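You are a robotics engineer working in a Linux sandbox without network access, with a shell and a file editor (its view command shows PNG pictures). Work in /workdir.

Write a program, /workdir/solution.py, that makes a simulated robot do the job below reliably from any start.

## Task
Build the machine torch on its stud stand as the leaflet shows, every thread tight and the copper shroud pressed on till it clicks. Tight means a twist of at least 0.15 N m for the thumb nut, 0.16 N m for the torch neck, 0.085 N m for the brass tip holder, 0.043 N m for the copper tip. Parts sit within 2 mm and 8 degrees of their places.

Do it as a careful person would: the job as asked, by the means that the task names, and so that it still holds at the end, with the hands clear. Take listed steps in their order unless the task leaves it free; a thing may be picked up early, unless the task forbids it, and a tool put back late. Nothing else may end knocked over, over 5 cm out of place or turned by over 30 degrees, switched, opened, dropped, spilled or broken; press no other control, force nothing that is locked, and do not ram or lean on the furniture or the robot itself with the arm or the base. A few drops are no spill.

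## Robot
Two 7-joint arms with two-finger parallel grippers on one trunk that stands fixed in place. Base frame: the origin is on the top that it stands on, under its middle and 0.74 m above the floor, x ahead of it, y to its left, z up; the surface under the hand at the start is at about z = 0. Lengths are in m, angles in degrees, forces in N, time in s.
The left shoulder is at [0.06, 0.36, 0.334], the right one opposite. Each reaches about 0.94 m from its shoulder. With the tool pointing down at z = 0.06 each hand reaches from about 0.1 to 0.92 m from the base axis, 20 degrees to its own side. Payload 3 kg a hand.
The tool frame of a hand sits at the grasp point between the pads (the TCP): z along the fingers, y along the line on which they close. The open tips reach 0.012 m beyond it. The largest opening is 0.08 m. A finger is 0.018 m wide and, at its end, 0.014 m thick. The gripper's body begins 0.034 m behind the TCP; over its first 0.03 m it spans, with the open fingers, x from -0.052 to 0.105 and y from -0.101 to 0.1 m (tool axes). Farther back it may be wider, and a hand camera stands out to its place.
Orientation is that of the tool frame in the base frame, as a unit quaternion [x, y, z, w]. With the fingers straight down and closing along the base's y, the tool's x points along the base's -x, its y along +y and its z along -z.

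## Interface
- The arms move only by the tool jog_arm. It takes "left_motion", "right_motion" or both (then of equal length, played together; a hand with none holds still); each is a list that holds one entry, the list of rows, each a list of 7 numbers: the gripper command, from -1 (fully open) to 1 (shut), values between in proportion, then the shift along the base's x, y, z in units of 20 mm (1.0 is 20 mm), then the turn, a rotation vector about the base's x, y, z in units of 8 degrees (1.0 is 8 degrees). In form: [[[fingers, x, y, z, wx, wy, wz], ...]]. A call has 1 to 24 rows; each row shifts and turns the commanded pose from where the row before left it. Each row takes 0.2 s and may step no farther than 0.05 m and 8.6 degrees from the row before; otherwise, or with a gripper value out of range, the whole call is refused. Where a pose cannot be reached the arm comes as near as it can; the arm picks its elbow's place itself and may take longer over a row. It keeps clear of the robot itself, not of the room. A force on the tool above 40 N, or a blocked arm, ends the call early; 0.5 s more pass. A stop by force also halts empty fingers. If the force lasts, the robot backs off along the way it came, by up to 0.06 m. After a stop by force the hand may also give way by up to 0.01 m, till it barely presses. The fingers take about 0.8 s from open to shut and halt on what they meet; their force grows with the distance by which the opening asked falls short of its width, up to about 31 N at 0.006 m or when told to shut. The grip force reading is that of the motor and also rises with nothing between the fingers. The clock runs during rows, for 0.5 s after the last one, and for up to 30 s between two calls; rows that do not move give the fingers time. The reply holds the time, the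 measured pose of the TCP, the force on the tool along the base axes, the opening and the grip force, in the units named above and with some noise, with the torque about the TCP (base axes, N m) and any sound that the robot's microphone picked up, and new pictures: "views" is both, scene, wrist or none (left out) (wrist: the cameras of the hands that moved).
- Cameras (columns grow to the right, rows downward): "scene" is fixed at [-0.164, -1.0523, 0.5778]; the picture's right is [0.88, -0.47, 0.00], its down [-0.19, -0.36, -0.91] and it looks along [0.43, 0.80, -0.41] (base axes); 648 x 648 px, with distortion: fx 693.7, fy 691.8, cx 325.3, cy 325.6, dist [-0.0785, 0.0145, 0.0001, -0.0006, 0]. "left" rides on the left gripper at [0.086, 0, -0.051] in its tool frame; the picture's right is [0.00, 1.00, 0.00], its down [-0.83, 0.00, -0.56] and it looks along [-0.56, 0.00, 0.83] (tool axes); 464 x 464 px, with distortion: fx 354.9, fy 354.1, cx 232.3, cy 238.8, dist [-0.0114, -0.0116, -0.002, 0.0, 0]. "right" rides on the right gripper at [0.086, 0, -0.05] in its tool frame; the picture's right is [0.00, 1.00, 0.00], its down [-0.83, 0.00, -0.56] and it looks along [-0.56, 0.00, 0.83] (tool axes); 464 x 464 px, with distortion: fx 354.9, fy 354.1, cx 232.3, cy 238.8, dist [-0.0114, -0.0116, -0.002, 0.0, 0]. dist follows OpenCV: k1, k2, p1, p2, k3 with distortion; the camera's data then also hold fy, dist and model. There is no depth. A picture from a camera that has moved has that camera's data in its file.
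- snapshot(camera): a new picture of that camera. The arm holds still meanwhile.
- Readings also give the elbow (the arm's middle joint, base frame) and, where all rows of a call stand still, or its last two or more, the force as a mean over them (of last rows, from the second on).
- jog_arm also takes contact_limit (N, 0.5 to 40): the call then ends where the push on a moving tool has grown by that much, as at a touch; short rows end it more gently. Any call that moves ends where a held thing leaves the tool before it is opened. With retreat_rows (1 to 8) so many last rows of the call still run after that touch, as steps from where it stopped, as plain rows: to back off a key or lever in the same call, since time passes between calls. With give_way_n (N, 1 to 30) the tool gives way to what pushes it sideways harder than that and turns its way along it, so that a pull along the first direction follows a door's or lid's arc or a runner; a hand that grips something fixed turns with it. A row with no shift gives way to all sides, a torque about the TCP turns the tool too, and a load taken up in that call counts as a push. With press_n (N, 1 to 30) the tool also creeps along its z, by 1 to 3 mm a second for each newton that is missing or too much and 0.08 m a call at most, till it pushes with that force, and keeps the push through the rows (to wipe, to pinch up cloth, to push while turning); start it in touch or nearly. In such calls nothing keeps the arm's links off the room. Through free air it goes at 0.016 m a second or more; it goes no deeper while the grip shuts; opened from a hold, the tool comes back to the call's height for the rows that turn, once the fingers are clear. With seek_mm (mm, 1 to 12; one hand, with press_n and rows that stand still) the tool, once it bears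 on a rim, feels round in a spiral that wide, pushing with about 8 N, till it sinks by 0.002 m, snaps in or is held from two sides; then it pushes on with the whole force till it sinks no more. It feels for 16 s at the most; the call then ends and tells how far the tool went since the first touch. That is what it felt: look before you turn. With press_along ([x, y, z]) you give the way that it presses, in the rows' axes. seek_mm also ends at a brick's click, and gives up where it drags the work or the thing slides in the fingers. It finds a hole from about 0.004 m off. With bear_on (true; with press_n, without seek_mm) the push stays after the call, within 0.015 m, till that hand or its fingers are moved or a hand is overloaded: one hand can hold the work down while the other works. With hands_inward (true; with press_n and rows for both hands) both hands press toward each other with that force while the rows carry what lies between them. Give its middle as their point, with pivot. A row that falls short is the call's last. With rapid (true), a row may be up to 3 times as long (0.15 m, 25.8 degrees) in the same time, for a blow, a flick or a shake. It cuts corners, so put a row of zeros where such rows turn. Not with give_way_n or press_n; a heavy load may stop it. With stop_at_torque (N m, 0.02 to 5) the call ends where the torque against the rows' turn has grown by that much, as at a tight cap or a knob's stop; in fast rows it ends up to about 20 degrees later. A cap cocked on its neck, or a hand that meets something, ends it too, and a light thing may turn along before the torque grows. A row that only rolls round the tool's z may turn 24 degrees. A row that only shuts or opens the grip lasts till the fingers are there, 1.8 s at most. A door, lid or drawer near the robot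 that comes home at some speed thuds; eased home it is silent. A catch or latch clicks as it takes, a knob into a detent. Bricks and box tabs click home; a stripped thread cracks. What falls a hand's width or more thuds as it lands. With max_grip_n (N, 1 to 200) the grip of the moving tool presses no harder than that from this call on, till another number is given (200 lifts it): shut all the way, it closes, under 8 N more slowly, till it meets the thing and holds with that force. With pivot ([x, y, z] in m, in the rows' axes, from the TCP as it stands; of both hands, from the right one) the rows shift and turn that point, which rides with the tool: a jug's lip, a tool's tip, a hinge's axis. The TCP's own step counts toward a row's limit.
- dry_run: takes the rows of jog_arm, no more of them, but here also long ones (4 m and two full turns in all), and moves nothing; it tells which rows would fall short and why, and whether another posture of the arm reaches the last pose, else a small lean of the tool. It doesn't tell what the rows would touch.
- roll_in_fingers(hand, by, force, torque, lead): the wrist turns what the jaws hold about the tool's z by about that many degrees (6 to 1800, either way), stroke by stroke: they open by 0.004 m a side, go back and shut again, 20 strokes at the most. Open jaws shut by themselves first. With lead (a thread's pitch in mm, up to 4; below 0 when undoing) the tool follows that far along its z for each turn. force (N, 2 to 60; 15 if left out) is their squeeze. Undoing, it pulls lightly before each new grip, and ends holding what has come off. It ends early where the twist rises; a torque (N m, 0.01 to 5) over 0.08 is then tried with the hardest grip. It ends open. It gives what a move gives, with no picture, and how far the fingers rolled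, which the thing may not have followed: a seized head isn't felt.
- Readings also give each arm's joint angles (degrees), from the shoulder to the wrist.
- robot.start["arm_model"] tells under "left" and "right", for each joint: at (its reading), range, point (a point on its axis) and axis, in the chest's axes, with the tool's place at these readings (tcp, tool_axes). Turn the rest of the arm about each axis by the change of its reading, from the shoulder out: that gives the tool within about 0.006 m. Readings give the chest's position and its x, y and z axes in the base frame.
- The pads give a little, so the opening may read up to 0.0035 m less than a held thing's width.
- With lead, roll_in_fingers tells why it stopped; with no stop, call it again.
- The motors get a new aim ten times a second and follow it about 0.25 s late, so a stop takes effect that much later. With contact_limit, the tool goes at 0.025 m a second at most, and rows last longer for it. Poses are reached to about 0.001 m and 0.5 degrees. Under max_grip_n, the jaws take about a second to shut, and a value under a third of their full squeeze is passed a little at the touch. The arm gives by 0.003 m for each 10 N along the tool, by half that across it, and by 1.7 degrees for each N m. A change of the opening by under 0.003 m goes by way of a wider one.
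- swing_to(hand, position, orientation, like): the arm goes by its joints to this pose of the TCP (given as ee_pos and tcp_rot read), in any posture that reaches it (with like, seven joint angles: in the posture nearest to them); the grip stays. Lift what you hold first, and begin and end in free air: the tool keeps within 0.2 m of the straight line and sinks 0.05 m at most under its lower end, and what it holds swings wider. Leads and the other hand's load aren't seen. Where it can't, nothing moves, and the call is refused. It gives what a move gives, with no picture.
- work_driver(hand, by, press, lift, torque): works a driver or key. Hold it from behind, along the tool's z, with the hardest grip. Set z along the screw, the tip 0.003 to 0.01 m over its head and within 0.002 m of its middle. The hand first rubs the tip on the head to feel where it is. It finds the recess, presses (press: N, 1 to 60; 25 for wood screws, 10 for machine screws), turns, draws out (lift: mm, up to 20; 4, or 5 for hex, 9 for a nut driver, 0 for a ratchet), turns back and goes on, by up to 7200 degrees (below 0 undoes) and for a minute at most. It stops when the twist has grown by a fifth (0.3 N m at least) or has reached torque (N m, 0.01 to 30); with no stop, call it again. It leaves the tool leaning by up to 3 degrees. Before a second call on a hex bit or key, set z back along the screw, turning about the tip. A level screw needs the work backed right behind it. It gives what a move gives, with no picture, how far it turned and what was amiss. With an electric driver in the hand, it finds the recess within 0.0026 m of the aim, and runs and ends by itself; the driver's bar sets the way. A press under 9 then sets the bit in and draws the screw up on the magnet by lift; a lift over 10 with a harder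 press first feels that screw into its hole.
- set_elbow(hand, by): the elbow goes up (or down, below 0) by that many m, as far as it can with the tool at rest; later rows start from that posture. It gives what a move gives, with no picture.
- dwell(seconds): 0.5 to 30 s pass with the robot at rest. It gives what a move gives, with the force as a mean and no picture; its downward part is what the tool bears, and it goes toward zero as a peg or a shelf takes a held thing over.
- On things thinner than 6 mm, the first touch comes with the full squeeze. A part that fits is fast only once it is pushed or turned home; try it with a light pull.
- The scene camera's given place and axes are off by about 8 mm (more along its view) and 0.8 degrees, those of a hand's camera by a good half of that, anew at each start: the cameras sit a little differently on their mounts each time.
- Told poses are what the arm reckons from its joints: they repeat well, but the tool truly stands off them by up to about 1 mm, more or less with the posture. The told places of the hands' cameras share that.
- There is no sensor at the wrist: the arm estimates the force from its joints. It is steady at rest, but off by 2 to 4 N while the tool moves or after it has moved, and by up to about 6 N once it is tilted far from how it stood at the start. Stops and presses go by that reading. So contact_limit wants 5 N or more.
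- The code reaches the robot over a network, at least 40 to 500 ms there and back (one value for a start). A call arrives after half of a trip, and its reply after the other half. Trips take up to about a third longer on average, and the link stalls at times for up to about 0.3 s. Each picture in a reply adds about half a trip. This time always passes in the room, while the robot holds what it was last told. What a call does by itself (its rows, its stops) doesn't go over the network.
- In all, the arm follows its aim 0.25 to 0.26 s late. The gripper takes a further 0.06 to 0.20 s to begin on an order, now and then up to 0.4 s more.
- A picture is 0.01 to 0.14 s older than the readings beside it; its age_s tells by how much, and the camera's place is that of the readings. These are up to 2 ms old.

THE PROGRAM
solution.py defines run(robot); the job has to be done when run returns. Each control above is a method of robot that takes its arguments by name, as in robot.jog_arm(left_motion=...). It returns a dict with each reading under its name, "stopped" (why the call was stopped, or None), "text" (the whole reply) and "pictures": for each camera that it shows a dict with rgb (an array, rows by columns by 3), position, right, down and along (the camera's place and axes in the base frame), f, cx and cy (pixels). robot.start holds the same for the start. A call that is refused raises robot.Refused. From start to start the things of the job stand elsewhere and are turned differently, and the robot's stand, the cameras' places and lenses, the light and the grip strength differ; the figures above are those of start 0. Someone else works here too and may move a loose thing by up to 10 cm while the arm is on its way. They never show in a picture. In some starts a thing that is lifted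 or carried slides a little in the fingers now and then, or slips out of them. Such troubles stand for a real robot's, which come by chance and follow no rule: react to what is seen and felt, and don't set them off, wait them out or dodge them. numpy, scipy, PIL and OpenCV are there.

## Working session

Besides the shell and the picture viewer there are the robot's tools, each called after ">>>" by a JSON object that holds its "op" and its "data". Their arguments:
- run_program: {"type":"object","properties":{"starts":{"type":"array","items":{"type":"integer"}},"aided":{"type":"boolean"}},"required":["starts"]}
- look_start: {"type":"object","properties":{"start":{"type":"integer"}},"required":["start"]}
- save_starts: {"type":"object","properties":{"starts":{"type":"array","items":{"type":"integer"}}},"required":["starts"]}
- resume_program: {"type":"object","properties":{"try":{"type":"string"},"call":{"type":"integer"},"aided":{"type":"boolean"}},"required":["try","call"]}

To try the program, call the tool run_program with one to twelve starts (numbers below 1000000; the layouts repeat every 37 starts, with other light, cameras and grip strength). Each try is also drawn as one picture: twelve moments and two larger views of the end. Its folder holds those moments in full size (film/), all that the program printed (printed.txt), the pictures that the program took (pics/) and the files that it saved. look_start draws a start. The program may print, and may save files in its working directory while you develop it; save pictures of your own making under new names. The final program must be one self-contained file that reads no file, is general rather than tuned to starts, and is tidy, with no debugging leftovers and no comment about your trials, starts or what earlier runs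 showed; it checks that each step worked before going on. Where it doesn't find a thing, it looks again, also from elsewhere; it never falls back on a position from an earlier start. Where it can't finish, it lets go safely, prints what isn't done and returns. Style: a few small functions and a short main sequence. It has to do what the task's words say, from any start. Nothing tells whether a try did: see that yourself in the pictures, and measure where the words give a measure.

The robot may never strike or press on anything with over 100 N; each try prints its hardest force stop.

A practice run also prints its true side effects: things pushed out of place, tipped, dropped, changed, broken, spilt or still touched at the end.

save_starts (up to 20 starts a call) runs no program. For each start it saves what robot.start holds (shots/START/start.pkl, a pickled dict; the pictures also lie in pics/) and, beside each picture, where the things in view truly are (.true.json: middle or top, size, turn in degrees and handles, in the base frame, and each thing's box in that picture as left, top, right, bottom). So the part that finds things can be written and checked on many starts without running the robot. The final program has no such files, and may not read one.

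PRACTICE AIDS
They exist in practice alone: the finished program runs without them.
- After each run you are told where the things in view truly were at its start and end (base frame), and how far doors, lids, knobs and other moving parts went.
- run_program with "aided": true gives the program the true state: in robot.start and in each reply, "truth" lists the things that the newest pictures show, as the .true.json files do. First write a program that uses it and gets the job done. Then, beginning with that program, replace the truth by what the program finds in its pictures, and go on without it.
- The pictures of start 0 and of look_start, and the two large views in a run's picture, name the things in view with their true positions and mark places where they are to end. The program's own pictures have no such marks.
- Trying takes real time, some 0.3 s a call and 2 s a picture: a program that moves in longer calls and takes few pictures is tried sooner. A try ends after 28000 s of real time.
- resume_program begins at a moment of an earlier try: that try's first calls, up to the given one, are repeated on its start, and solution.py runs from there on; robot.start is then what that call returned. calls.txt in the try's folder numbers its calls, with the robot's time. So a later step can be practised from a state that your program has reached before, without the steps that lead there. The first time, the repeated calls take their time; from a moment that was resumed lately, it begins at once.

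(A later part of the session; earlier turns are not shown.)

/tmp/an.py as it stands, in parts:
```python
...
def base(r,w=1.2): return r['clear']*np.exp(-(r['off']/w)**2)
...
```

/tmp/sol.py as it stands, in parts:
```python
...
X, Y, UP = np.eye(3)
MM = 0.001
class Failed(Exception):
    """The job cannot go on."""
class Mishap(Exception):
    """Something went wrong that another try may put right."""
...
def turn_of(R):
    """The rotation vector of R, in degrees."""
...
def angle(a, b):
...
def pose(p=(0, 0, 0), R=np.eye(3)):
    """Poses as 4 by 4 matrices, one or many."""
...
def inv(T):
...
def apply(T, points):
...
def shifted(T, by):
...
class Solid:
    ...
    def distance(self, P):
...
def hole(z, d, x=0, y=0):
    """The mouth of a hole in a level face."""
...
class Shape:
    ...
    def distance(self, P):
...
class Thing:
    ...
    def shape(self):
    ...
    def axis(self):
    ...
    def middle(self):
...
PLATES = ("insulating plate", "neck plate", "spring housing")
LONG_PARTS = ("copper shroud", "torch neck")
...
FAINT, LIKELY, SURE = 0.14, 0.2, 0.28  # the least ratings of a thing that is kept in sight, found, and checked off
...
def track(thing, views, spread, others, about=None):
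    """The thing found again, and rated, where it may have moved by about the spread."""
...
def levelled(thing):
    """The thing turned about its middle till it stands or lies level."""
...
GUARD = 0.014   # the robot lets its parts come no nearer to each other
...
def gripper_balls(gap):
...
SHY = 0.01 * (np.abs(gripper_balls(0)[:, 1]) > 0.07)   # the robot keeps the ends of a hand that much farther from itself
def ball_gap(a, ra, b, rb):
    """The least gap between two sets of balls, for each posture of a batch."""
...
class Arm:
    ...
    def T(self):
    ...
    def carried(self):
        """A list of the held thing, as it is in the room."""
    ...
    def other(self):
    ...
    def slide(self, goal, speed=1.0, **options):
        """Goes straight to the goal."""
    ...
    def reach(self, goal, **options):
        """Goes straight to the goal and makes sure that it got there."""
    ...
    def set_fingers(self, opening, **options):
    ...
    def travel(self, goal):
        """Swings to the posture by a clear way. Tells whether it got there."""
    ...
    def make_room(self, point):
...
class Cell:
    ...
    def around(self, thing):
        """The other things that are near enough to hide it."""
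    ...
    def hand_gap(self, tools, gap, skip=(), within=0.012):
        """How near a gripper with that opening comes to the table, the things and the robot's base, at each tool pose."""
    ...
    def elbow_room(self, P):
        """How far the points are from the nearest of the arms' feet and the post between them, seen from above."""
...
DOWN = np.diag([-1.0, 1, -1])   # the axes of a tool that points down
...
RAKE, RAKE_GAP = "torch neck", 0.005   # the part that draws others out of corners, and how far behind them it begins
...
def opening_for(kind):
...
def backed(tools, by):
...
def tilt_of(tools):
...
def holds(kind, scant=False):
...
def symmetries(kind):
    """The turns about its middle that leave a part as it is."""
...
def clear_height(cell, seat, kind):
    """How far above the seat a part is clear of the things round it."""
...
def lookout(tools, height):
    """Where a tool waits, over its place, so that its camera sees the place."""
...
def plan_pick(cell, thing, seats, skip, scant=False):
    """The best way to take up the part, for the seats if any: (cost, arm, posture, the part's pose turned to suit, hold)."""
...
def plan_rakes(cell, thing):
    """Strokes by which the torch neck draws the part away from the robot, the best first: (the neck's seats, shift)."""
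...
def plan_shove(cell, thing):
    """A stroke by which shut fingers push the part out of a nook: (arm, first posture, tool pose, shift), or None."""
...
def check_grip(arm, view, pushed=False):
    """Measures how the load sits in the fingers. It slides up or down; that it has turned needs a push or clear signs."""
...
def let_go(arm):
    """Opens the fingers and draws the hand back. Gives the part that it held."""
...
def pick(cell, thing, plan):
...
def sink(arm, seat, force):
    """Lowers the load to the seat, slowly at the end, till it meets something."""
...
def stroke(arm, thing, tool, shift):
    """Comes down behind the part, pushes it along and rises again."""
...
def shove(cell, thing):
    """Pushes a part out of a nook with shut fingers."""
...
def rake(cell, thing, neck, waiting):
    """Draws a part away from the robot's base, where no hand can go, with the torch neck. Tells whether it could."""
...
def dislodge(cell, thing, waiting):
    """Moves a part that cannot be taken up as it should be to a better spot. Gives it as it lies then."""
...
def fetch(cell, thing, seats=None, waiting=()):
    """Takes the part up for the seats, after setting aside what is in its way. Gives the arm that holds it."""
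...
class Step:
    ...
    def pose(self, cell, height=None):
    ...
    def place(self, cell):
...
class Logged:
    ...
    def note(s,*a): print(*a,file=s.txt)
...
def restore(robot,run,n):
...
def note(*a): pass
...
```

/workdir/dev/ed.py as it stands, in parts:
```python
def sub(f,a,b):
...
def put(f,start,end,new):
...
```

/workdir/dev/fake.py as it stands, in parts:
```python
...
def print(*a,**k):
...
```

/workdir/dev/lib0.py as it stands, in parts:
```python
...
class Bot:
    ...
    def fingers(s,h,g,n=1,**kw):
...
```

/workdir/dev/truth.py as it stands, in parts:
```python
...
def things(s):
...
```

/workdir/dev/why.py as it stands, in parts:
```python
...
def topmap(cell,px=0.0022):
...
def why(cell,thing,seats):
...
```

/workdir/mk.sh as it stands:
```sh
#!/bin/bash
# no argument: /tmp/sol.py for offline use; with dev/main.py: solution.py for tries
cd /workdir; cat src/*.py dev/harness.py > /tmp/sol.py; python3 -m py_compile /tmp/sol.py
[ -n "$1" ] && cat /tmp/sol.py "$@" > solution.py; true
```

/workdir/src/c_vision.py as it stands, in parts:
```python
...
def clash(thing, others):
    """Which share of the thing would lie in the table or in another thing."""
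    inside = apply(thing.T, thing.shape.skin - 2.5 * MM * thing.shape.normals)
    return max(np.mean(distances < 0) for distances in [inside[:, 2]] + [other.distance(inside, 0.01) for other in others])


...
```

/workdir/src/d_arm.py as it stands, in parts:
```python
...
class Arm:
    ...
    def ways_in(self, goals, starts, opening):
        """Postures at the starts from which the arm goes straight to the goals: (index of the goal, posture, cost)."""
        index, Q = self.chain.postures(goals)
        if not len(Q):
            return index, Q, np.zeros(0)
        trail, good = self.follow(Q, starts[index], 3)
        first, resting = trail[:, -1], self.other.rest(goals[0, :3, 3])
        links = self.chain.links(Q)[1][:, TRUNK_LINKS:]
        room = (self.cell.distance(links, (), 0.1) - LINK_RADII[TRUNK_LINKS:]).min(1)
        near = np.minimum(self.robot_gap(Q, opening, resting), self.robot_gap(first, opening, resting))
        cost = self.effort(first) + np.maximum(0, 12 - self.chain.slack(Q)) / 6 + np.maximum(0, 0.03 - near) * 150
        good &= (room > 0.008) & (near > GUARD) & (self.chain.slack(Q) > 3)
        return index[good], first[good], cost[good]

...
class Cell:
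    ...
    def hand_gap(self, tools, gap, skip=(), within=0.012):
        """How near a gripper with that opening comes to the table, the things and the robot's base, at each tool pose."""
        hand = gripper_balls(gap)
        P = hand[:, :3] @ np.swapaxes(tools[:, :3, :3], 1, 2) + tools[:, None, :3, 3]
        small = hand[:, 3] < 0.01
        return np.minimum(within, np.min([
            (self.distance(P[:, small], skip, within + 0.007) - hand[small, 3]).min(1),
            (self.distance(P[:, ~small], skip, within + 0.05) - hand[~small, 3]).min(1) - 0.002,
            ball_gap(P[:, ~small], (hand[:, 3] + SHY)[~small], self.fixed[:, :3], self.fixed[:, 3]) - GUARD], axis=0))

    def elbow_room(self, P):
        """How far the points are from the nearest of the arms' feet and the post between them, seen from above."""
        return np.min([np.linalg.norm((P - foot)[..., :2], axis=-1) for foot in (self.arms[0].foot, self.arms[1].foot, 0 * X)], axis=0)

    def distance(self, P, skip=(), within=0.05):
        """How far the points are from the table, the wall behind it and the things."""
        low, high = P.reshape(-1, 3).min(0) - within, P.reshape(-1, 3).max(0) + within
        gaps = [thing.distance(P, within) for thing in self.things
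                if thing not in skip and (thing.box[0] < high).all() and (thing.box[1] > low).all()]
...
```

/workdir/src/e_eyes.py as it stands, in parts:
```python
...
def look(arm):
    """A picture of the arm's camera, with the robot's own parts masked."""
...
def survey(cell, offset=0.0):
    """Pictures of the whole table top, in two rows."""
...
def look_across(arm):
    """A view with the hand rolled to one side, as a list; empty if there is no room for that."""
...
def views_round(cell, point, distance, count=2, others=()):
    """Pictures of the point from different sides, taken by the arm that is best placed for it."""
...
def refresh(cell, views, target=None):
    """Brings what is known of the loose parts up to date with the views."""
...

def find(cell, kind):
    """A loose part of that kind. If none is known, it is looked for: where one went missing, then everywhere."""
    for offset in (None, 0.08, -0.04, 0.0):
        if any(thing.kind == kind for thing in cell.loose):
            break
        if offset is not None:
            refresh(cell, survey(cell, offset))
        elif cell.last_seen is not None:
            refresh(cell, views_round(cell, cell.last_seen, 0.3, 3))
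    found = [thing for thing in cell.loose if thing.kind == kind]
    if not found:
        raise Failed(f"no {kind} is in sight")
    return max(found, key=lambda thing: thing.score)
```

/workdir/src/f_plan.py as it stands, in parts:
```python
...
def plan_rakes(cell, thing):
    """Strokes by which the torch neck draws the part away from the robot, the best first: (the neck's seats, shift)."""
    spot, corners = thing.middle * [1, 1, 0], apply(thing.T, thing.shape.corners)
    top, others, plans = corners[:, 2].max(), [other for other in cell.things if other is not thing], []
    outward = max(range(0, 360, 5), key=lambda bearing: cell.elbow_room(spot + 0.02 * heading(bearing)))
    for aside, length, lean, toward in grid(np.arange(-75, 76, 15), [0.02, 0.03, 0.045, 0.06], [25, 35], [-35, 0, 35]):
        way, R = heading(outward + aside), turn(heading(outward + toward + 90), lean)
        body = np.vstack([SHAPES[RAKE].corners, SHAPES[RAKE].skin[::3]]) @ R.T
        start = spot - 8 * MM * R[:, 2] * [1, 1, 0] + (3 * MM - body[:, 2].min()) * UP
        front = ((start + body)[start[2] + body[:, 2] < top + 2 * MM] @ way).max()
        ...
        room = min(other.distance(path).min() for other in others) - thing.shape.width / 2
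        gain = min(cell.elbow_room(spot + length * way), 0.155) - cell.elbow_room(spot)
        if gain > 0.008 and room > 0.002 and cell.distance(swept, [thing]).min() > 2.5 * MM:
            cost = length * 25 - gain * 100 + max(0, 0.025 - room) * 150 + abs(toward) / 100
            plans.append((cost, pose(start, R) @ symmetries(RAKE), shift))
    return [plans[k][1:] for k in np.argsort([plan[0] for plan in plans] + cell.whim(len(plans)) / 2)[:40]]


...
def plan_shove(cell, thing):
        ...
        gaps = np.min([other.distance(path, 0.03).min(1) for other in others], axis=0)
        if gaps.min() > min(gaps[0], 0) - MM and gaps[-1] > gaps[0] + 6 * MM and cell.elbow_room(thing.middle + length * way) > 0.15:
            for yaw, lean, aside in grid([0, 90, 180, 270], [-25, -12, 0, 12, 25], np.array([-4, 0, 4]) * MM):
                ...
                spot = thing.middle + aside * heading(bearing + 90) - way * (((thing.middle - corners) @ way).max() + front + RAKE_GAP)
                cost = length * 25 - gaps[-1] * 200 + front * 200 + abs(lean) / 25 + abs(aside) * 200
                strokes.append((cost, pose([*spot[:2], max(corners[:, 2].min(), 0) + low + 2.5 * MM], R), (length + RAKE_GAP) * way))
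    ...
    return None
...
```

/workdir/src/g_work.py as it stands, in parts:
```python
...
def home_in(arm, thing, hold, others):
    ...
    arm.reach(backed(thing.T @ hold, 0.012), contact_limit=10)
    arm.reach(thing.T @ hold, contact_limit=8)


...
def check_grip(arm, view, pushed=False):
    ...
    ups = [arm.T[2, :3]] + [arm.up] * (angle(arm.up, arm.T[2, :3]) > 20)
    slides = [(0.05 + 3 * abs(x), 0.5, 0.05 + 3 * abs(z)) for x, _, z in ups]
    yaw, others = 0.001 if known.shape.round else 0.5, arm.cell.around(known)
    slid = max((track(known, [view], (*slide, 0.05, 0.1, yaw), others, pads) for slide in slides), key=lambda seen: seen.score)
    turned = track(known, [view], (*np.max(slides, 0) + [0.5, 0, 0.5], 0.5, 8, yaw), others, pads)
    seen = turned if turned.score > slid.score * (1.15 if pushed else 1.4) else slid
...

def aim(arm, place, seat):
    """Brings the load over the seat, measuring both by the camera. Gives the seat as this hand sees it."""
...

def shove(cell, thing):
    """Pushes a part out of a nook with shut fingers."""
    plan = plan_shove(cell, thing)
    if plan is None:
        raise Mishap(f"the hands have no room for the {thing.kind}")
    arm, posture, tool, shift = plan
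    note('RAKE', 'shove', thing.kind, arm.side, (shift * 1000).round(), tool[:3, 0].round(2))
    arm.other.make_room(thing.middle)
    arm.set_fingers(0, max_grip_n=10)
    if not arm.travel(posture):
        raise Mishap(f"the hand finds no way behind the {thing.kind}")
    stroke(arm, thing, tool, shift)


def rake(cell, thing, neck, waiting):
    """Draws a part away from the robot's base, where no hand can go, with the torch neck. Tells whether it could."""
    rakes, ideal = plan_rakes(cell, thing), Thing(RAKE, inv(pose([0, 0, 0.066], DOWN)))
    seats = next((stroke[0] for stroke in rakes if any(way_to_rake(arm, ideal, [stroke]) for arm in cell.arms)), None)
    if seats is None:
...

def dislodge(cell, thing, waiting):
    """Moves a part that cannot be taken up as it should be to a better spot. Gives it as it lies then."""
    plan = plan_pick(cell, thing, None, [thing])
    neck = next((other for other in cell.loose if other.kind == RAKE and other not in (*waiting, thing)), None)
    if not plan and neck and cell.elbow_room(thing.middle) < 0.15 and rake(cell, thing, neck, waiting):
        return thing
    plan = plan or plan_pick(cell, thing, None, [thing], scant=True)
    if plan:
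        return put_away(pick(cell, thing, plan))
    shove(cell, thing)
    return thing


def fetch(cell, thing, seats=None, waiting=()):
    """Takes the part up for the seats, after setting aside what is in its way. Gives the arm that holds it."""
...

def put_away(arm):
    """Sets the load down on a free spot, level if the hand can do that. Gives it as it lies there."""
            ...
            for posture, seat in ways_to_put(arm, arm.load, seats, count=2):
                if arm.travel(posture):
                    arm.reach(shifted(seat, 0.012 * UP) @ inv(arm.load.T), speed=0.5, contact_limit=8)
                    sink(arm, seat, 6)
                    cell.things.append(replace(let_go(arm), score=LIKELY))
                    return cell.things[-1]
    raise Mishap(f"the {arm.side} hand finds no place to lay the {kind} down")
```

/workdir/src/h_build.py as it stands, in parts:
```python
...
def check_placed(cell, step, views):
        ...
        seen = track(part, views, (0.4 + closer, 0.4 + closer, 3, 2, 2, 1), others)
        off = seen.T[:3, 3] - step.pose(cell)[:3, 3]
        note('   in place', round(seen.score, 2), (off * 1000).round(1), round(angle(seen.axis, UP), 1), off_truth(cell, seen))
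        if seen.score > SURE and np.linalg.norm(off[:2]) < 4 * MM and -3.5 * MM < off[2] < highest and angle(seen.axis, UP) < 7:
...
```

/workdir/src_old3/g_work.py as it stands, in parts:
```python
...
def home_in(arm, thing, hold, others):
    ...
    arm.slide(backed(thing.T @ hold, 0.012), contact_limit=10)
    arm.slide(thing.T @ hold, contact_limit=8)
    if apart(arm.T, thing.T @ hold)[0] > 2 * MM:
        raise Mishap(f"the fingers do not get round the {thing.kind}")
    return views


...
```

```bash
cd /workdir; cat src/b_shapes.py
```

```text
# ------------------------------------------------------------------ shapes

COLOURS = {   # least and greatest hue (degrees), saturation and lightness, with the table top as white
    "blue": ((-135, 0.15, 0.4), (-105, 9, 9)), "red": ((10, 0.28, 0.4), (38, 9, 9)),
    "copper": ((36, 0.12, 0.4), (60, 0.6, 9)), "brass": ((62, 0.1, 0.4), (92, 0.48, 9)),
    "yellow": ((62, 0.3, 0.4), (88, 9, 9)), "steel": ((-140, 0.017, 0.62), (-80, 0.2, 9)),
    "white": ((-180, 0, 0.72), (180, 0.12, 9)), "black": ((-180, 0, 0), (180, 0.13, 0.68))}
BIT = {colour: 1 << i for i, colour in enumerate(COLOURS)}
GREYS = BIT["steel"] | BIT["white"] | BIT["black"]
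KIN = {"blue": BIT["blue"], "red": BIT["red"] | BIT["copper"] | GREYS, "copper": BIT["copper"] | BIT["red"] | GREYS,
       "brass": BIT["brass"] | BIT["yellow"] | GREYS, "yellow": BIT["brass"] | BIT["yellow"] | GREYS}
OUTLOOKS = np.array([[math.cos(2.39996 * i) * math.sqrt(1 - z * z), math.sin(2.39996 * i) * math.sqrt(1 - z * z), z]
                     for i, z in enumerate(np.linspace(-1, 1, 150))])   # directions spread over the sphere


@dataclass(frozen=True)
class Solid:
    """A prism or cone along z. Its outline is a rounded rectangle (a circle where a = b = 0) or a hexagon."""
    colour: str
    z0: float
    z1: float
    r0: float
    r1: float
    a: float = 0.0
    b: float = 0.0
    x: float = 0.0
    y: float = 0.0
    hexagon: bool = False

    def distance(self, P):
        u, v = np.abs(P[..., 0] - self.x), np.abs(P[..., 1] - self.y)
        if self.hexagon:
            across = np.maximum(v, 0.5 * v + 0.866 * u)
        else:
            across = np.hypot(np.maximum(u - self.a, 0), np.maximum(v - self.b, 0))
        t = np.clip((P[..., 2] - self.z0) / (self.z1 - self.z0), 0, 1)
        side = across - self.r0 - t * (self.r1 - self.r0)
        end = np.maximum(self.z0 - P[..., 2], P[..., 2] - self.z1)
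        return np.hypot(np.maximum(side, 0), np.maximum(end, 0)) + np.minimum(np.maximum(side, end), 0)

    def outermost(self, normals, z):
        """The points of the side, at heights z, that lie farthest along the level normals."""
        r = self.r0 + (z - self.z0) / (self.z1 - self.z0) * (self.r1 - self.r0)
        if self.hexagon:
            corner = np.round(np.arctan2(normals[:, 1], normals[:, 0]) / (np.pi / 3)) * np.pi / 3
            normals = np.column_stack([np.cos(corner), np.sin(corner)]) / 0.866
        xy = normals * np.reshape(r, (-1, 1)) + np.sign(normals) * [self.a, self.b] + [self.x, self.y]
        return np.column_stack([xy, np.broadcast_to(z, len(xy))])

    def outline(self, z, step):
        """Evenly spaced points round the side at height z, and the tangents there."""
        turns = (np.arange(181) + 0.5) * np.pi / 90
        corners = self.outermost(np.column_stack([np.cos(turns), np.sin(turns)]), z)
        along = np.r_[0, np.cumsum(np.linalg.norm(np.diff(corners, axis=0), axis=1) + 1e-12)]
        count = max(10, round(along[-1] / step))
        s = (np.arange(count) + 0.5) / count * along[-1]
        here, ahead = (np.column_stack([np.interp(s + d, along, c) for c in corners.T]) for d in (0, 1e-5))
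        return here, unit(ahead - here)

    @cached_property
    def corners(self):
        return np.vstack([self.outline(z, (self.a + self.b + self.r0) / 5)[0] for z in (self.z0, self.z1)])

    def flanks(self, eye, step):
        """Points and tangents of the two lines along which the side turns away from the eye."""
        z = self.z0 + (self.z1 - self.z0) * np.linspace(0, 1, 2 * max(1, round((self.z1 - self.z0) / step)) + 1)[1::2]
        turns = (np.arange(180) + 0.5) * np.pi / 90
        normals = np.column_stack([np.cos(turns), np.sin(turns)])
        slope = (self.r0 - self.r1) / (self.z1 - self.z0)
        to_eye = eye - self.outermost(normals, self.z0)
        facing = (to_eye[:, :2] * normals).sum(1) + slope * to_eye[:, 2] > 0
        rims = normals[facing != np.roll(facing, 1)]
        ends = [self.outermost(rims, height) for height in (self.z0, self.z1)]
        return self.outermost(np.repeat(rims, len(z), 0), np.tile(z, len(rims))), np.repeat(unit(ends[1] - ends[0]), len(z), 0)


def rod(colour, z0, z1, d0, d1=None, x=0, y=0, hexagon=False):
    return Solid(colour, *(v * MM for v in (z0, z1, d0 / 2, (d1 or d0) / 2, 0, 0, x, y)), hexagon)


def slab(colour, z0, z1, length, width, r, x=0, y=0):
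    return Solid(colour, *(v * MM for v in (z0, z1, r, r, length / 2 - r, width / 2 - r, x, y)))


def hole(z, d, x=0, y=0):
    """The mouth of a hole in a level face."""
    return rod("black", z, z + 1, d, x=x, y=y)


class Shape:
    """Solids and hole mouths, with sample points on their edges and faces."""

    def __init__(self, solids, holes=()):
        self.solids, self.holes = solids, holes
        self.height = max(s.z1 for s in solids) + min(s.z0 for s in solids)
        self.radius = max(math.hypot(abs(s.x) + s.a, abs(s.y) + s.b) + max(s.r0, s.r1) for s in solids)
        self.width = 2 * max(min(s.a, s.b) + s.r0 for s in solids)
        self.round = all(s.a == s.x == s.y == 0 and not s.hexagon for s in solids)
        self.middle, self.size = self.height / 2 * UP, math.hypot(self.radius, self.height / 2)
        self.corners = np.vstack([s.corners for s in solids])
        self.step = max(2 * MM, self.radius / 20, self.height / 28)
        levels = [(s, z, r) for s in solids for z, r in ((s.z0, s.r0), (s.z1, s.r1))]
        keys = [(s.x, s.y, s.a, s.colour, z, r) for s, z, r in levels]
        lines = [s.outline(z, self.step) for (s, z, _), key in zip(levels, keys) if keys.count(key) == 1]
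        lines += [h.outline(h.z0, min(self.step, 1.6 * MM)) for h in holes]
        self.edges, self.tangents = (np.vstack(part) for part in zip(*lines))
        faces = [(self.face_points(s), s.colour) for s in solids]
        self.skin = np.vstack([points for points, _ in faces])
        self.colours = np.array([BIT[colour] for points, colour in faces for _ in points], np.uint8)
        self.normals = unit(np.column_stack([self.distance(self.skin + e) - self.distance(self.skin - e) for e in 1e-4 * np.eye(3)]))
        self.hues = int(np.bitwise_or.reduce(self.colours)) & ~GREYS

    def face_points(self, s):
        step = 1.6 * self.step
        heights = np.linspace(s.z0, s.z1, 2 * max(1, round((s.z1 - s.z0) / step)) + 1)[1::2]
        points = [s.outline(z, step)[0] for z in heights]
        for z, r in ((s.z0, s.r0), (s.z1, s.r1)):
            for inset in np.arange(1.3 * MM, min(r + s.b, r + s.a), step):
                inner = max(r - inset, 0.5 * MM)
                less = inset - (r - inner)
                points.append(replace(s, r0=inner, r1=inner, a=max(s.a - less, 0), b=max(s.b - less, 0)).outline(z, step)[0])
        points = np.vstack(points)
        covers = [other for other in self.solids if other is not s] + [replace(h, z0=h.z0 - MM) for h in self.holes]
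        return points[np.all([c.distance(points) > 0.5 * MM for c in covers] + [np.ones(len(points))], axis=0)]

    def distance(self, P):
        return np.min([s.distance(P) for s in self.solids], axis=0)

    def hides(self, points, eye):
        """Which of its own points the shape hides from the eye."""
        depths = np.array([0.8, 2, 4, 6.5, 10, 14, 19, 25, 32, 40, 52])[:, None, None] * MM
        return (self.distance(points + depths * unit(eye - points)) < -0.12 * MM).any(0)

    def seen_from(self, eye):
        """The edge points with their tangents, and the face points with their colours, that the eye sees."""
        lines = [(self.edges, self.tangents)] + [s.flanks(eye, self.step) for s in self.solids]
        edges, tangents = (np.vstack(part) for part in zip(*lines))
        facing = np.flatnonzero((unit(eye - self.skin) * self.normals).sum(1) > 0.45)
        shown = ~self.hides(np.vstack([edges, self.skin[facing]]), eye)
        a, b = shown[:len(edges)], facing[shown[len(edges):]]
        return edges[a], tangents[a], self.skin[b], self.colours[b]

    def halo(self, eye):
        """Points just outside the outline that the eye sees."""
        outward = turn(eye - self.middle, np.arange(16) * 22.5) @ unit(np.cross(eye - self.middle, [0.3, 0.5, 0.8]))
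        return self.edges[(outward @ self.edges.T).argmax(1)] + 3 * MM * outward

    @lru_cache(maxsize=None)
    def outlook(self, index):
        """A few points seen from that direction, about the middle (edges, their ends, faces, halo), and colours."""
        eye = self.middle + 0.4 * OUTLOOKS[index]
        edges, tangents, skin, colours = self.seen_from(eye)
        a, b = (np.linspace(0, len(points) - 1, count).astype(int) for points, count in ((edges, 48), (skin, 32)))
        points = np.vstack([edges[a], edges[a] + MM * tangents[a], skin[b], self.halo(eye)]) - self.middle
        return points.astype(np.float32), colours[b]


@dataclass(eq=False)
class Thing:
    kind: str
    T: np.ndarray
    score: float = 0.0

    @property
    def shape(self):
        return SHAPES[self.kind]

    @property
    def axis(self):
        return self.T[:3, 2]

    @property
    def middle(self):
        return self.at(self.shape.height / 2)

    def at(self, z, x=0.0, y=0.0):
        return apply(self.T, [x, y, z])

    @property
    def box(self):
        """Its least and greatest x, y and z."""
        corners = apply(self.T, self.shape.corners)
        return corners.min(0), corners.max(0)

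    def distance(self, P, within=0.05):
        """How far the points are from it, up to the given bound."""
        result, (low, high) = np.full(P.shape[:-1], within), self.box
        near = np.all([np.abs(P[..., i] - (low[i] + high[i]) / 2) < (high[i] - low[i]) / 2 + within for i in range(3)], axis=0)
        if near.any():
            result[near] = np.minimum(within, self.shape.distance(apply(inv(self.T), P[near])))
        return result


STUDS = (-48.15, 48.15)
POCKETS = [(x, y) for x in (-19, 19) for y in (-11.55, 11.55)]


def plate(colour, z0, z1):
    return slab(colour, z0, z1, 121.7, 50.1, 20.4)


def stud_holes(z):
    return [hole(z, 6.4, x) for x in STUDS]


def tube(colour, height, outside, bore):
    return Shape([rod(colour, 0, height, outside)], [hole(0, bore), hole(height, bore)])


def board(length, width, pegs, ribs=()):
    return Shape([slab("blue", 0, 11.8, length, width, 7)] + [rod("white", 11.8, 22, d, x=x, y=y) for x, y, d in pegs]
                 + [slab("white", 11.8, top, 8, 41, 0.5, x, y) for x, y, top in ribs])


SHAPES = {   # lengths in mm
    "plate board": board(261, 234, [(x, y, 6) for x in (-100.7, -50.7) for y in (-42.9, 27)],
                         [(x, y, top) for x in (24, 84) for y, top in ((77.5, 25), (-2.7, 19), (-82.8, 19))]),
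    "neck board": board(201, 219, [(-69, 74.5, 14), (-9, 74.5, 17), (61, 44.7, 20.5), (-69, -0.5, 7), (-9, -0.5, 7),
                                   (-69, -75.5, 5), (-9, -75.5, 5.5), (61, -55.2, 11.5)]),
    "stand": Shape([slab("blue", 0, 8, 169.2, 79.2, 9), plate("steel", 8, 21.7)]
                   + [rod("steel", 21.7, 84.7, 5.9, x=x) for x in STUDS]
                   + [rod("steel", 8, 11, 11, x=x, y=y) for x in (-74.3, 74.3) for y in (-29.2, 29.2)]),
    "insulating plate": Shape([plate("copper", 0, 7.8)], stud_holes(0) + stud_holes(7.8)),
    "neck plate": Shape([plate("black", 12, 21.6), rod("black", 21.6, 25.5, 25), rod("brass", 25.5, 37.5, 11.6)]
                        + [rod("black", 0, 12, 14, x=x) for x in STUDS], stud_holes(0) + stud_holes(21.6)),
    "spring housing": Shape([plate("steel", 0, 16)],
                            stud_holes(0) + stud_holes(16) + [hole(16, 12.6, x, y) for x, y in POCKETS]),
    "copper shroud": Shape([rod("copper", 0, 37.9, 27.1), rod("copper", 37.9, 58.1, 27.1, 19.7)],
                           [hole(0, 23), hole(58.1, 14.9)]),
    "torch neck": Shape([rod("brass", 0, 16.5, 28.6), rod("black", 16.5, 61.4, 17.4), rod("steel", 61.4, 67.6, 27.1),
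                         rod("brass", 67.6, 83.9, 7.7)], [hole(0, 12.5)]),
    "insulator ring": tube("red", 8.1, 19.7, 8.4),
    "die spring": Shape([rod("yellow", 1.5, 22.5, 11)]),   # only the wire's two ends stand out beyond this
    "copper tip": Shape([rod("copper", 0, 6.7, 5.6), rod("copper", 6.7, 22.1, 9.9), rod("copper", 22.1, 28.9, 9.9, 5.6)]),
    "brass tip holder": Shape([rod("brass", 0, 24, 12.9, hexagon=True)], [hole(0, 8.2), hole(24, 6)]),
    "thumb nut": Shape([rod("white", 0, 4.8, 13.7), rod("white", 4.8, 14.1, 21.9)], [hole(0, 6.3), hole(14.1, 6.3)]),
    "gas diffuser": tube("white", 19.5, 20.7, 15.2),
    "robot's foot": Shape([slab("white", 0, 22, 196, 196, 8, x=-56), slab("white", 0, 100, 228, 164, 70, x=-40)]),
    "leaflet": Shape([slab("white", 0, 150, 300, 540, 2)]),
    "clutter": Shape([slab("white", 0, 110, 700, 1600, 2)]),
    "leaflet's strip": Shape([slab("white", 0, 290, 300, 1200, 2)]),
}
FIXTURES = ("stand", "neck board", "plate board")
PLATES = ("insulating plate", "neck plate", "spring housing")
LONG_PARTS = ("copper shroud", "torch neck")
SMALL_PARTS = ("insulator ring", "die spring", "copper tip", "brass tip holder", "thumb nut", "gas diffuser")
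PARTS = PLATES + LONG_PARTS + SMALL_PARTS
TWO_ENDED = ("insulator ring", "die spring", "gas diffuser")   # these go in either way up
COUNTS = {"die spring": 4, "thumb nut": 2}
```

```bash
cd /workdir; cat dev/why.py; cat dev/fake.py | head -150
```

```text
import os; os.environ['NORUN']='1'
exec(open('/workdir/dev/fake.py').read())
def topmap(cell,px=0.0022):
    xs,ys=np.arange(0.62,-0.06,-px),np.arange(0.66,-0.66,-px); im=np.full((len(xs),len(ys),3),200,'uint8')
    C={'blue':(150,90,40),'red':(0,0,220),'copper':(40,90,190),'brass':(40,170,190),'yellow':(0,230,255),'steel':(150,140,140),'white':(255,255,255),'black':(30,30,30)}
    L=[(apply(t.T,s.corners),s) for t in cell.things for s in t.shape.solids]
    for P,s in sorted(L,key=lambda a:a[0][:,2].max()):
        xy=np.column_stack([(0.66-P[:,1])/px,(0.62-P[:,0])/px]).round().astype(np.int32); h=cv2.convexHull(xy)
        cv2.fillConvexPoly(im,h,C[s.colour]); cv2.polylines(im,[h],True,(0,0,0),1)
    return im
def advance(cell,n):
    "pretend the first n steps are done"
    for step in STEPS[:n]:
        t=max([t for t in cell.loose if t.kind==step.kind],key=lambda t:t.score); t.T=step.pose(cell); cell.built.append(t)
def why(cell,thing,seats):
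    kind=thing.kind; poses=thing.T@symmetries(kind); skip=[thing]
    print(kind,(thing.middle*1000).round(),'tilt',round(angle(thing.axis,UP)),'r',[round(np.linalg.norm((thing.middle-a.foot)[:2]),3) for a in cell.arms],'bottom',round(thing.box[0][2]*1000,1))
    o=holds(kind)[(tilt_of(poses[:,None]@holds(kind)['T'])<50).any(0)]
    d=placing_holds(cell,kind,o,seats,skip) if seats is not None else o
    print(' options',len(o),'direct',len(d),np.unique(d['pitch']),'takers',len(taking_holds(cell,kind,seats,skip)) if seats is not None else '')
    for name,oo in (('direct',d),('any',o)):
        tools=(poses[:,None]@oo['T']).reshape(-1,4,4); ok=(tilt_of(tools)<=50)&(apply(tools,[[-0.009,0,0.012],[0.009,0,0.012]])[...,2].min(1)>=0)
        tools=tools[ok]
        if not len(tools): print('  ',name,'none'); continue
        room=np.isfinite(hand_room(cell,tools,opening_for(kind),skip)); tools=tools[room]
        s=f'  {name}: tilt ok {ok.sum()} room {room.sum()}'
        tools=tools[::1+len(tools)//600]
        for a in cell.arms:
            if len(tools):
                i,Q=a.chain.postures(tools); w=a.ways_in(tools,backed(tools,STANDOFF),opening_for(kind))[0]
                g=a.robot_gap(Q,opening_for(kind),a.other.rest(thing.middle)).max()*1000 if len(Q) else 0
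                s+=f' | {a.side} ik {len(set(i))} gap {g:.0f} ways {len(set(w))}'
        print(s)
exec(open('/workdir/dev/off.py').read()); exec(open('/workdir/dev/data.py').read())
import traceback
VERB=os.environ.get('V')
LOG=[]
def note(*a):
    s=' '.join(str(x) for x in a)
    if VERB and not s.startswith('   '): print(f'[{time.process_time()-T0:.0f}]',s,flush=True)
    LOG.append(a)
import builtins
def print(*a,**k):
    if not(isinstance(a[0],str) and a[0]=='trying again:'): builtins.print(*a,**k)
class FakeRobot:
    class Refused(Exception): pass
    def __init__(s,cell): s.cell=cell; s.width=0; s.n=0; s.swings=0
    def out(s,arm,q,gap=None):
        T=arm.chain.forward(q)[0][0]; r={arm.side+'_joint angles':q,arm.side+'_ee_pos':T[:3,3],arm.side+'_tcp_rot':Rotation.from_matrix(T[:3,:3]).as_quat(),'stopped':None,'text':'',arm.side+'_moment':[0,0,0]}
        if gap is not None: r[arm.side+'_finger_gap']=gap
        s.n+=1; return r
    def swing_to(s,hand,position,like,orientation):
        s.swings+=1; return s.out([a for a in s.cell.arms if a.side==hand][0],np.array(like))
    def jog_arm(s,left_motion=None,right_motion=None,**o):
        arm=s.cell.arms[left_motion is None]; T=arm.aim; q=arm.q
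        for r in (left_motion or right_motion)[0]:
            T=nudged(T,np.r_[np.array(r[1:4])*0.02,np.radians(np.array(r[4:])*8)])
            Q,ok=arm.chain.solve(T[None],q[None],5); q=Q[0]
        if not ok[0]: note('SHORT',arm.side,q.round(),sys._getframe(3).f_code.co_name,sys._getframe(4).f_code.co_name)
        g=arm.robot_gap(q)[0]
        if g<0.011 and sys._getframe(4).f_code.co_name not in('home_in','grip','let_go') and not all(a.T[2,3]>0.1 and np.linalg.norm(a.T[:3,3]-a.other.T[:3,3])<0.15 for a in s.cell.arms): note('GUARD',round(g*1000),sys._getframe(4).f_code.co_name)
        return {**s.out(arm,q,max(0.04*(1-r[0]),s.width if r[0]>0.99 else 0)),'heard':'snap','text':'' if ok[0] else 'out of reach'}
class FV:
    def outline(s,*a): return [1]
def look(arm): return FV()
def refresh(*a): pass
def track(t,*a): return Thing(t.kind,t.T.copy(),1)
fit=track
def rate(*a): return 1
def off_truth(*a): return ''
def check_placed(*a): pass
_grip=grip
def grip(arm,thing,width): arm.cell.robot.width=width; _grip(arm,thing,width)
def lower(arm,seat,entry): arm.slide(seat@inv(arm.load.T)); return True
def sink(arm,seat,force): arm.slide(seat@inv(arm.load.T))
def _rd(s): s.heights=[0.003]
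Screwing.run_down=_rd; Screwing.tighten=lambda s:None
def survey(*a): return []
def load_layout(st):
    run=[r for r in RUNS if r.endswith('start'+st)][0]
    n=sorted(int(f.split('_')[-1][:-4]) for f in glob.glob(f'/workdir/runs/{run}/state_*.pkl'))[0]
    old,_=restore(None,run,n); R=type('R',(),{'start':old.readings}); cell=Cell(R); cell.robot=FakeRobot(cell)
    K,TR=pickle.load(open(f'/workdir/known_fake/{st}.pkl','rb')); cell.things=[Thing(*k) for k in K]
    for t in cell.things:
        if 'holder' in t.kind: t.T=t.T@pose(R=turn(UP,30))
    FIX={'9':('thumb nut',0,[0.35,-0.246,0]),'11':('thumb nut',1,[0.407,-0.267,0]),'19':('thumb nut',1,[0.464,-0.204,0]),'15':('insulator ring',None,[0.184,-0.554,0]),'23':('die spring',3,None)}
    if st in FIX:
        k,i,p=FIX[st]
        if i is not None: t=[t for t in cell.things if t.kind==k][i]; cell.things.remove(t)
        cell.things.append(Thing(k,pose(p if p else t.middle*[1,1,0]+[0,0,0.012]),0.5))
    if st=='23': cell.things.append(Thing('plate board',pose([0.345,0.46,0],turn(UP,-90))))
    if st=='34': t=[t for t in cell.things if t.kind=='thumb nut'][1]; t.T=pose([0.408,-0.009,0.0])
    cell.built=[t for t in cell.things if t.kind=='stand']
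    return cell
if __name__!='x' and not os.environ.get('NORUN'):
  for st in sys.argv[1].split(','):
    cell=load_layout(st); T0=time.process_time(); LOG.clear(); res='ok'
    import builtins
    try:
        persist(cell,clear_the_stand)
        for step in STEPS: persist(cell,mount,step)
    except Failed as e: res=f'FAILED {step.kind if len(cell.built)>1 else ""} {e}'
    except Exception: traceback.print_exc(); res='CRASH'
    ev=[]
    for a in LOG:
        if a[0]=='PICK' and (a[3]>7 or a[4]): ev.append(f'{a[1].split()[-1]}:{a[3]}/p{a[4]:.0f}/t{a[6]}')
        elif a[0] in('ASIDE',): ev.append('ASIDE-'+a[1].split()[-1])
        elif a[0]=='MISHAP' and str(a[1]) not in ev: ev.append(str(a[1]))
        elif a[0]=='RAKE': ev.append(' '.join(map(str,a)))
        elif a[0]=='HANDOVER': ev.append('HO')
        elif a[0] in('SHORT','GUARD'): ev.append(' '.join(map(str,a)))
    print(st,res,f'{time.process_time()-T0:.0f}s calls {cell.robot.n} swings {cell.robot.swings}',' '.join(ev),flush=True)
```

```bash
cd /workdir; cat dev/ed.py; cat > /tmp/t.py <<'E'
import sys; sys.argv=['x']
exec(open('/workdir/dev/why.py').read())
ims=[]
for run,n,kind in (('030_start84',268,'copper tip'),('030_start101',560,'die spring')):
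    cell=restore(None,run,n)[0]
    t=min([t for t in cell.loose if t.kind==kind],key=lambda t:cell.elbow_room(t.middle))
    print(t.axis.round(2),cell.elbow_room(t.middle))
    why(cell,t,None)
    print([ (o.kind,round(o.distance(apply(t.T,t.shape.corners),0.1).min()*1000)) for o in cell.things if o is not t and o.distance(t.middle[None],0.1)[0]<0.08])
    poses=t.T@symmetries(kind); o=holds(kind)
    tools=(poses[:,None]@o['T']).reshape(-1,4,4); tools=tools[(tilt_of(tools)<=50)&(apply(tools,[[-0.009,0,0.012],[0.009,0,0.012]])[...,2].min(1)>=0)]
    hand=gripper_balls(opening_for(kind)); P=apply(tools,hand[:,:3]); small=hand[:,3]<0.01
    a=(cell.distance(P[:,small],[t])-hand[small,3]).min(1); b=(cell.distance(P[:,~small],[t],0.1)-hand[~small,3]).min(1)-0.002
    c=ball_gap(P[:, ~small], (hand[:, 3] + SHY)[~small], cell.fixed[:, :3], cell.fixed[:, 3]) - GUARD
    m=np.minimum(np.minimum(a,b),c); 
    for k in np.argsort(-m)[:4]: print(np.round([a[k]*1000,b[k]*1000,c[k]*1000,tilt_of(tools[k])],1),tools[k][:3,1].round(2))
    im=topmap(cell,0.0011); y=t.middle[1]; c0=int((0.66-y)/0.0011); ims.append(im[250:600,c0-200:c0+200])
cv2.imwrite('/tmp/a.png',np.hstack(ims))
E
python3 /tmp/t.py
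```

```text
def sub(f,a,b):
    f='/workdir/src/'+[x for x in __import__('os').listdir('/workdir/src') if x.startswith(f)][0] if len(f)==1 else f
    s=open(f).read(); assert s.count(a)==1,(f,a,s.count(a)); open(f,'w').write(s.replace(a,b))
def put(f,start,end,new):
    "replaces from start up to (not including) end"
    f='/workdir/src/'+[x for x in __import__('os').listdir('/workdir/src') if x.startswith(f)][0]
    s=open(f).read(); assert s.count(start)==1,(f,start,s.count(start)); i=s.index(start); j=s.index(end,i+1) if end else len(s); open(f,'w').write(s[:i]+new+s[j:])
[-0.34 -0.94  0.08] 0.15518624710084444
copper tip [ 206. -412.    4.] tilt 86 r [np.float64(0.786), np.float64(0.155)] bottom -1.3
 options 664 direct 664 [-130. -120. -110. -100.  -90.  -80.  -70.  -60.  -50.  -40.   40.   50.   60.   70.   80.   90.  100.  110.  120.  130.] takers 
  direct: tilt ok 432 room 0
  any: tilt ok 432 room 0
[("robot's foot", 72), ('neck board', 7), ('brass tip holder', 73)]
[ -9.2  -9.  -10.6  30.4] [ 0.8  -0.33 -0.5 ]
[ -9.2  -9.  -10.6  30.4] [-0.8   0.33  0.5 ]
[ -9.4  -7.9 -10.7  30.4] [-0.8   0.33  0.5 ]
[ -9.4  -7.9 -10.7  30.4] [ 0.8  -0.33 -0.5 ]
[0.46 0.89 0.  ] 0.15224725976651593
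die spring [139. 230.   6.] tilt 90 r [np.float64(0.152), np.float64(0.595)] bottom 0.0
 options 612 direct 612 [-140. -130. -120. -110. -100.  -90.  -80.  -70.  -60.  -50.  -40.   40.   50.   60.   70.   80.   90.  100.  110.  120.  130.  140.] takers 
  direct: tilt ok 1224 room 0
  any: tilt ok 1224 room 0
[("robot's foot", 45), ('plate board', 27)]
[-4.6  3.6 -7.9 24.8] [ 0.86 -0.44 -0.26]
[-4.6  3.6 -7.9 24.8] [-0.86  0.44  0.26]
[-4.6  3.6 -7.9 24.8] [-0.86  0.44  0.26]
[-4.6  3.6 -7.9 24.8] [ 0.86 -0.44 -0.26]
```

View /tmp/a.png

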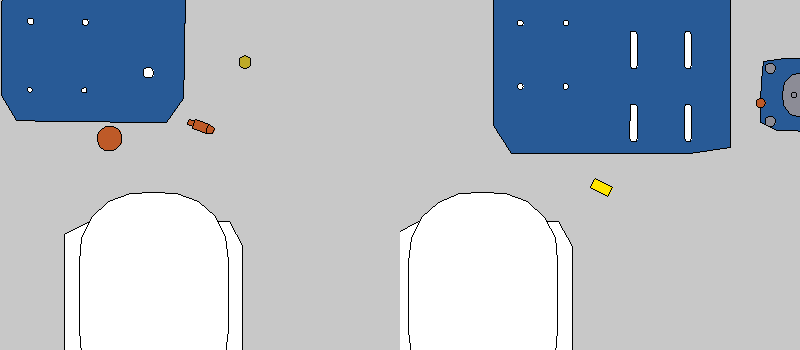

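```bash
cd /workdir; rm -rf src_old6; cp -r src src_old6; cat > /tmp/e.py <<'E'
exec(open('/workdir/dev/ed.py').read())
# clash ignores bores
sub('b','''    def hides(self, points, eye):''','''    def is_solid(self, P):
        """Which of the points lie in it, and not in line with a hole."""
        return np.all([self.distance(P) < 0] + [np.hypot(P[:, 0] - h.x, P[:, 1] - h.y) > h.r0 for h in self.holes], axis=0)

    def hides(self, points, eye):''')
sub('c','''    return max(np.mean(distances < 0) for distances in [inside[:, 2]] + [other.distance(inside, 0.01) for other in others])''',
'''    return max([np.mean(inside[:, 2] < 0)] + [other.shape.is_solid(apply(inv(other.T), inside)).mean() for other in others])''')
# wrist margin
sub('d','''            (self.distance(P[:, ~small], skip, within + 0.05) - hand[~small, 3]).min(1) - 0.002,''',
'''            (self.distance(P[:, ~small], skip, within + 0.06) - hand[~small, 3] + 0.04 * hand[~small, 2]).min(1),''')
sub('d','np.maximum(0, 0.03 - near) * 150','np.maximum(0, 0.035 - near) * 150')
sub('d','''        return np.min([np.linalg.norm((P - foot)[..., :2], axis=-1) for foot in (self.arms[0].foot, self.arms[1].foot, 0 * X)], axis=0)
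''','''        return np.min([np.linalg.norm((P - foot)[..., :2], axis=-1) for foot in (self.arms[0].foot, self.arms[1].foot, 0 * X)], axis=0)

    def freedom(self, point):
        """A rating of the elbow room: a standing part needs less of it than one that lies."""
        return np.interp(self.elbow_room(point), [0, 0.155, 0.21], [0, 15.5, 19])
''')
# rakes
sub('f','[0.02, 0.03, 0.045, 0.06], [25, 35]','[0.02, 0.03, 0.045, 0.06, 0.08], [25, 35]')
sub('f','''        gain = min(cell.elbow_room(spot + length * way), 0.155) - cell.elbow_room(spot)
        if gain > 0.008 and room > 0.002 and cell.distance(swept, [thing]).min() > 2.5 * MM:
            cost = length * 25 - gain * 100 + max''','''        gain = cell.freedom(spot + length * way) - cell.freedom(spot)
        if gain > 0.7 and room > 0.002 and cell.distance(swept, [thing]).min() > 2.5 * MM:
            cost = length * 25 - gain + max''')
sub('f','/ 2)[:40]]','/ 2)[:60]]')
sub('f','''        if gaps.min() > min(gaps[0], 0) - MM and gaps[-1] > gaps[0] + 6 * MM and cell.elbow_room(thing.middle + length * way) > 0.15:''',
'''        gain = (gaps[-1] - gaps[0]) * 200 + cell.freedom(thing.middle + length * way) - cell.freedom(thing.middle)
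        if gaps.min() > min(gaps[0], 0) - MM and gaps[-1] > 6 * MM and gain > 1.2:''')
sub('f','cost = length * 25 - gaps[-1] * 200 + front','cost = length * 25 - gain + front')
# handling
sub('g','''    arm.reach(thing.T @ hold, contact_limit=8)
''','''    arm.slide(thing.T @ hold, contact_limit=8)
    short = -apply(inv(thing.T @ hold), arm.T[:3, 3])[2]
    if short > 0.8 * MM:   # the finger tips may have touched down
        arm.reach(backed(thing.T @ hold, min(short + 0.5 * MM, 2.5 * MM)), contact_limit=8)
''')
sub('g','''    slides = [(0.05 + 3 * abs(x), 0.5, 0.05 + 3 * abs(z)) for x, _, z in ups]
''','''    slides = [(0.05 + 3 * abs(x), 0.5, 0.05 + 3 * abs(z)) for x, _, z in ups]
    slides += [tuple(np.max(slides, 0))] * (len(ups) > 1)
''')
sub('g','''(*np.max(slides, 0) + [0.5, 0, 0.5], 0.5, 8, yaw)''','''(*np.add(slides[-1], [0.5, 0, 0.5]), 0.5, 8, yaw)''')
put('g','def aim(arm','def sink(','''def as_seen(cell, base, views):
    """The small move that takes a thing from where it is known to be to where these views show it."""
    found = track(base, views, (1.2, 1.2, 0.8, 0.001, 0.001, 0.001 if base.shape.round else 0.5), cell.around(base))
    note('   as seen', len(views), round(found.score, 2), ((found.middle - base.middle) * 1000).round(1), turn_of(found.T[:3, :3] @ base.T[:3, :3].T).round(2))
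    return found.T @ inv(base.T) if found.score > FAINT / 2 else pose()


def aim(arm, place, seat):
    """Brings the load over the seat, measuring both by the camera. Gives the seat as this hand sees it."""
    cell, kind = arm.cell, arm.load.kind
    high = clear_height(cell, seat, kind)
    arm.slide(lookout(seat @ inv(arm.load.T), high))
    views = look_across(arm)
    for heights in ([high, place.entry + 0.006], [place.entry + 0.003]):
        views.append(look(arm))
        check_grip(arm, views[-1])
        seen = as_seen(cell, place.base, views) @ seat
        tool = seen @ inv(arm.load.T)
        if cell.hand_gap(np.array([tool, backed(tool, 0.06)]), arm.gap).min() < -5 * MM:
            raise Mishap(f"the hand has no room for the {kind} as it sits in the fingers")
        for height in heights:
            (arm.slide if height == high else arm.reach)(shifted(tool, height * UP))
    return seen


''')
put('g','def shove(cell','def rake(','''def shove(cell, thing):
    """Pushes a part out of a nook with shut fingers. Tells whether it could."""
    plan = plan_shove(cell, thing)
    if plan is None:
        return False
    arm, posture, tool, shift = plan
    note('RAKE', 'shove', thing.kind, arm.side, (shift * 1000).round(), tool[:3, 0].round(2))
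    arm.other.make_room(thing.middle)
    arm.set_fingers(0, max_grip_n=10)
    if not arm.travel(posture):
        raise Mishap(f"the hand finds no way behind the {thing.kind}")
    stroke(arm, thing, tool, shift)
    return True


''')
sub('g','''def rake(cell, thing, neck, waiting):
    """Draws a part away from the robot's base, where no hand can go, with the torch neck. Tells whether it could."""
    rakes, ideal = plan_rakes(cell, thing), Thing(RAKE, inv(pose([0, 0, 0.066], DOWN)))
''','''def rake(cell, thing, waiting):
    """Draws a part away from the robot's base, where no hand can go, with the torch neck. Tells whether it could."""
    neck = next((other for other in cell.loose if other.kind == RAKE and other not in (*waiting, thing)), None)
    rakes, ideal = plan_rakes(cell, thing) if neck else [], Thing(RAKE, inv(pose([0, 0, 0.066], DOWN)))
''')
put('g','def dislodge(','def fetch(','''def dislodge(cell, thing, waiting):
    """Moves a part that cannot be taken up as it should be to a better spot. Gives it as it lies then."""
    plan = plan_pick(cell, thing, None, [thing])
    if not plan and cell.elbow_room(thing.middle) < 0.15 and rake(cell, thing, waiting):
        return thing
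    plan = plan or plan_pick(cell, thing, None, [thing], scant=True)
    if plan:
        return put_away(pick(cell, thing, plan))
    if shove(cell, thing) or rake(cell, thing, waiting):
        return thing
    raise Mishap(f"the hands have no room for the {thing.kind}")


''')
sub('g','''                if arm.travel(posture):
                    arm.reach(shifted(seat, 0.012 * UP) @ inv(arm.load.T), speed=0.5, contact_limit=8)
                    sink(arm, seat, 6)
                    cell.things.append(replace(let_go(arm), score=LIKELY))
                    return cell.things[-1]
    raise Mishap(f"the {arm.side} hand finds no place to lay the {kind} down")
''','''                if arm.travel(posture) and lay_down(arm, seat):
                    cell.things.append(replace(let_go(arm), score=LIKELY))
                    return cell.things[-1]
    raise Mishap(f"the {arm.side} hand finds no place to lay the {kind} down")


def uncover(cell):
    """Sets aside the loose parts that lean, since they may lie on another, and looks where they were."""
    for thing in cell.loose:
        if thing in cell.things and thing.kind in PLATES + LONG_PARTS and angle(thing.axis, levelled(thing).axis) > 5:
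            spot = thing.middle * [1, 1, 0]
            put_away(fetch(cell, thing))
            refresh(cell, views_round(cell, spot, 0.22, 3))


def find(cell, kind):
    """A loose part of that kind. If none is known, it is looked for: where one went missing, everywhere, under others."""
    searches = [lambda: refresh(cell, views_round(cell, cell.last_seen, 0.3, 3))] * (cell.last_seen is not None)
    searches += [lambda: refresh(cell, survey(cell, 0.08)), lambda: uncover(cell),
                 lambda: refresh(cell, survey(cell, -0.04)), lambda: refresh(cell, survey(cell))]
    while not (found := [thing for thing in cell.loose if thing.kind == kind]):
        if not searches:
            raise Failed(f"no {kind} is in sight")
        searches.pop(0)()
    return max(found, key=lambda thing: thing.score)
''')
sub('g','''def put_away(arm):''','''def lay_down(arm, seat):
    """Lowers the load till it bears on something. If that is well above the seat, it rises again and tells so."""
    start = arm.T
    arm.slide(shifted(seat, 0.012 * UP) @ inv(arm.load.T), speed=0.5, contact_limit=8)
    if arm.carried[0].T[2, 3] > seat[2, 3] + 0.025:
        arm.slide(start)
        return False
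    sink(arm, seat, 6)
    return True


def put_away(arm):''')
put('e','\n\ndef find(cell, kind):',None,'')
sub('h','''        off = seen.T[:3, 3] - step.pose(cell)[:3, 3]
''','''        off = seen.T[:3, 3] - (as_seen(cell, step.place(cell).base, views) @ step.pose(cell))[:3, 3]
''')
E
python3 /tmp/e.py && ./mk.sh && tail -5 src/e_eyes.py; cat dev/fk.sh; cat dev/main.py
```

```text
    if len(views) < 2:
        raise Mishap(f"no hand gets a view of the {thing.kind}")
    refresh(cell, views, thing)
    if thing not in cell.things:
        raise Mishap(f"the {thing.kind} is not where it was")
#!/bin/bash
cd /workdir; ./mk.sh; export OMP_NUM_THREADS=1
python3 dev/fake.py $1 > /tmp/f1 2>&1 & python3 dev/fake.py $2 > /tmp/f2 2>&1; wait; cat /tmp/f1 /tmp/f2 | cut -c1-${3:-420}

RESUME=None
_run=run; _persist=persist; _Cell=Cell
def persist(cell,job,*a):
    if RESUME and not a and len(cell.built)>1: return
    if a and STEPS.index(a[0])<len(cell.built)-1: return
    checkpoint(cell,job.__name__+' '+(a[0].kind if a else '')+f' cpu={_tm.process_time():.0f}')
    if not a:
        for t in cell.things: note('  THING',t.kind,round(t.score,2),(t.middle*1000).round(1),round(angle(t.axis,UP)),off_truth(type('C',(),{'readings':robot_start}),t))
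    return _persist(cell,job,*a)
def run(robot):
    global get_bearings
    globals()['robot_start']=robot.start; robot=Logged(robot,RESUME[1] if RESUME else 0)
    if RESUME:
        old=restore(robot,*RESUME)[0]
        def get_bearings(cell):
            cell.__dict__.update(old.__dict__)
            for a in cell.arms: a.cell=cell
        Cell.__init__=lambda s,r:None
    try: _run(robot)
    except Exception: note('CRASH',_tb.format_exc()); raise
    note('END',f'cpu={_tm.process_time():.0f}')
```

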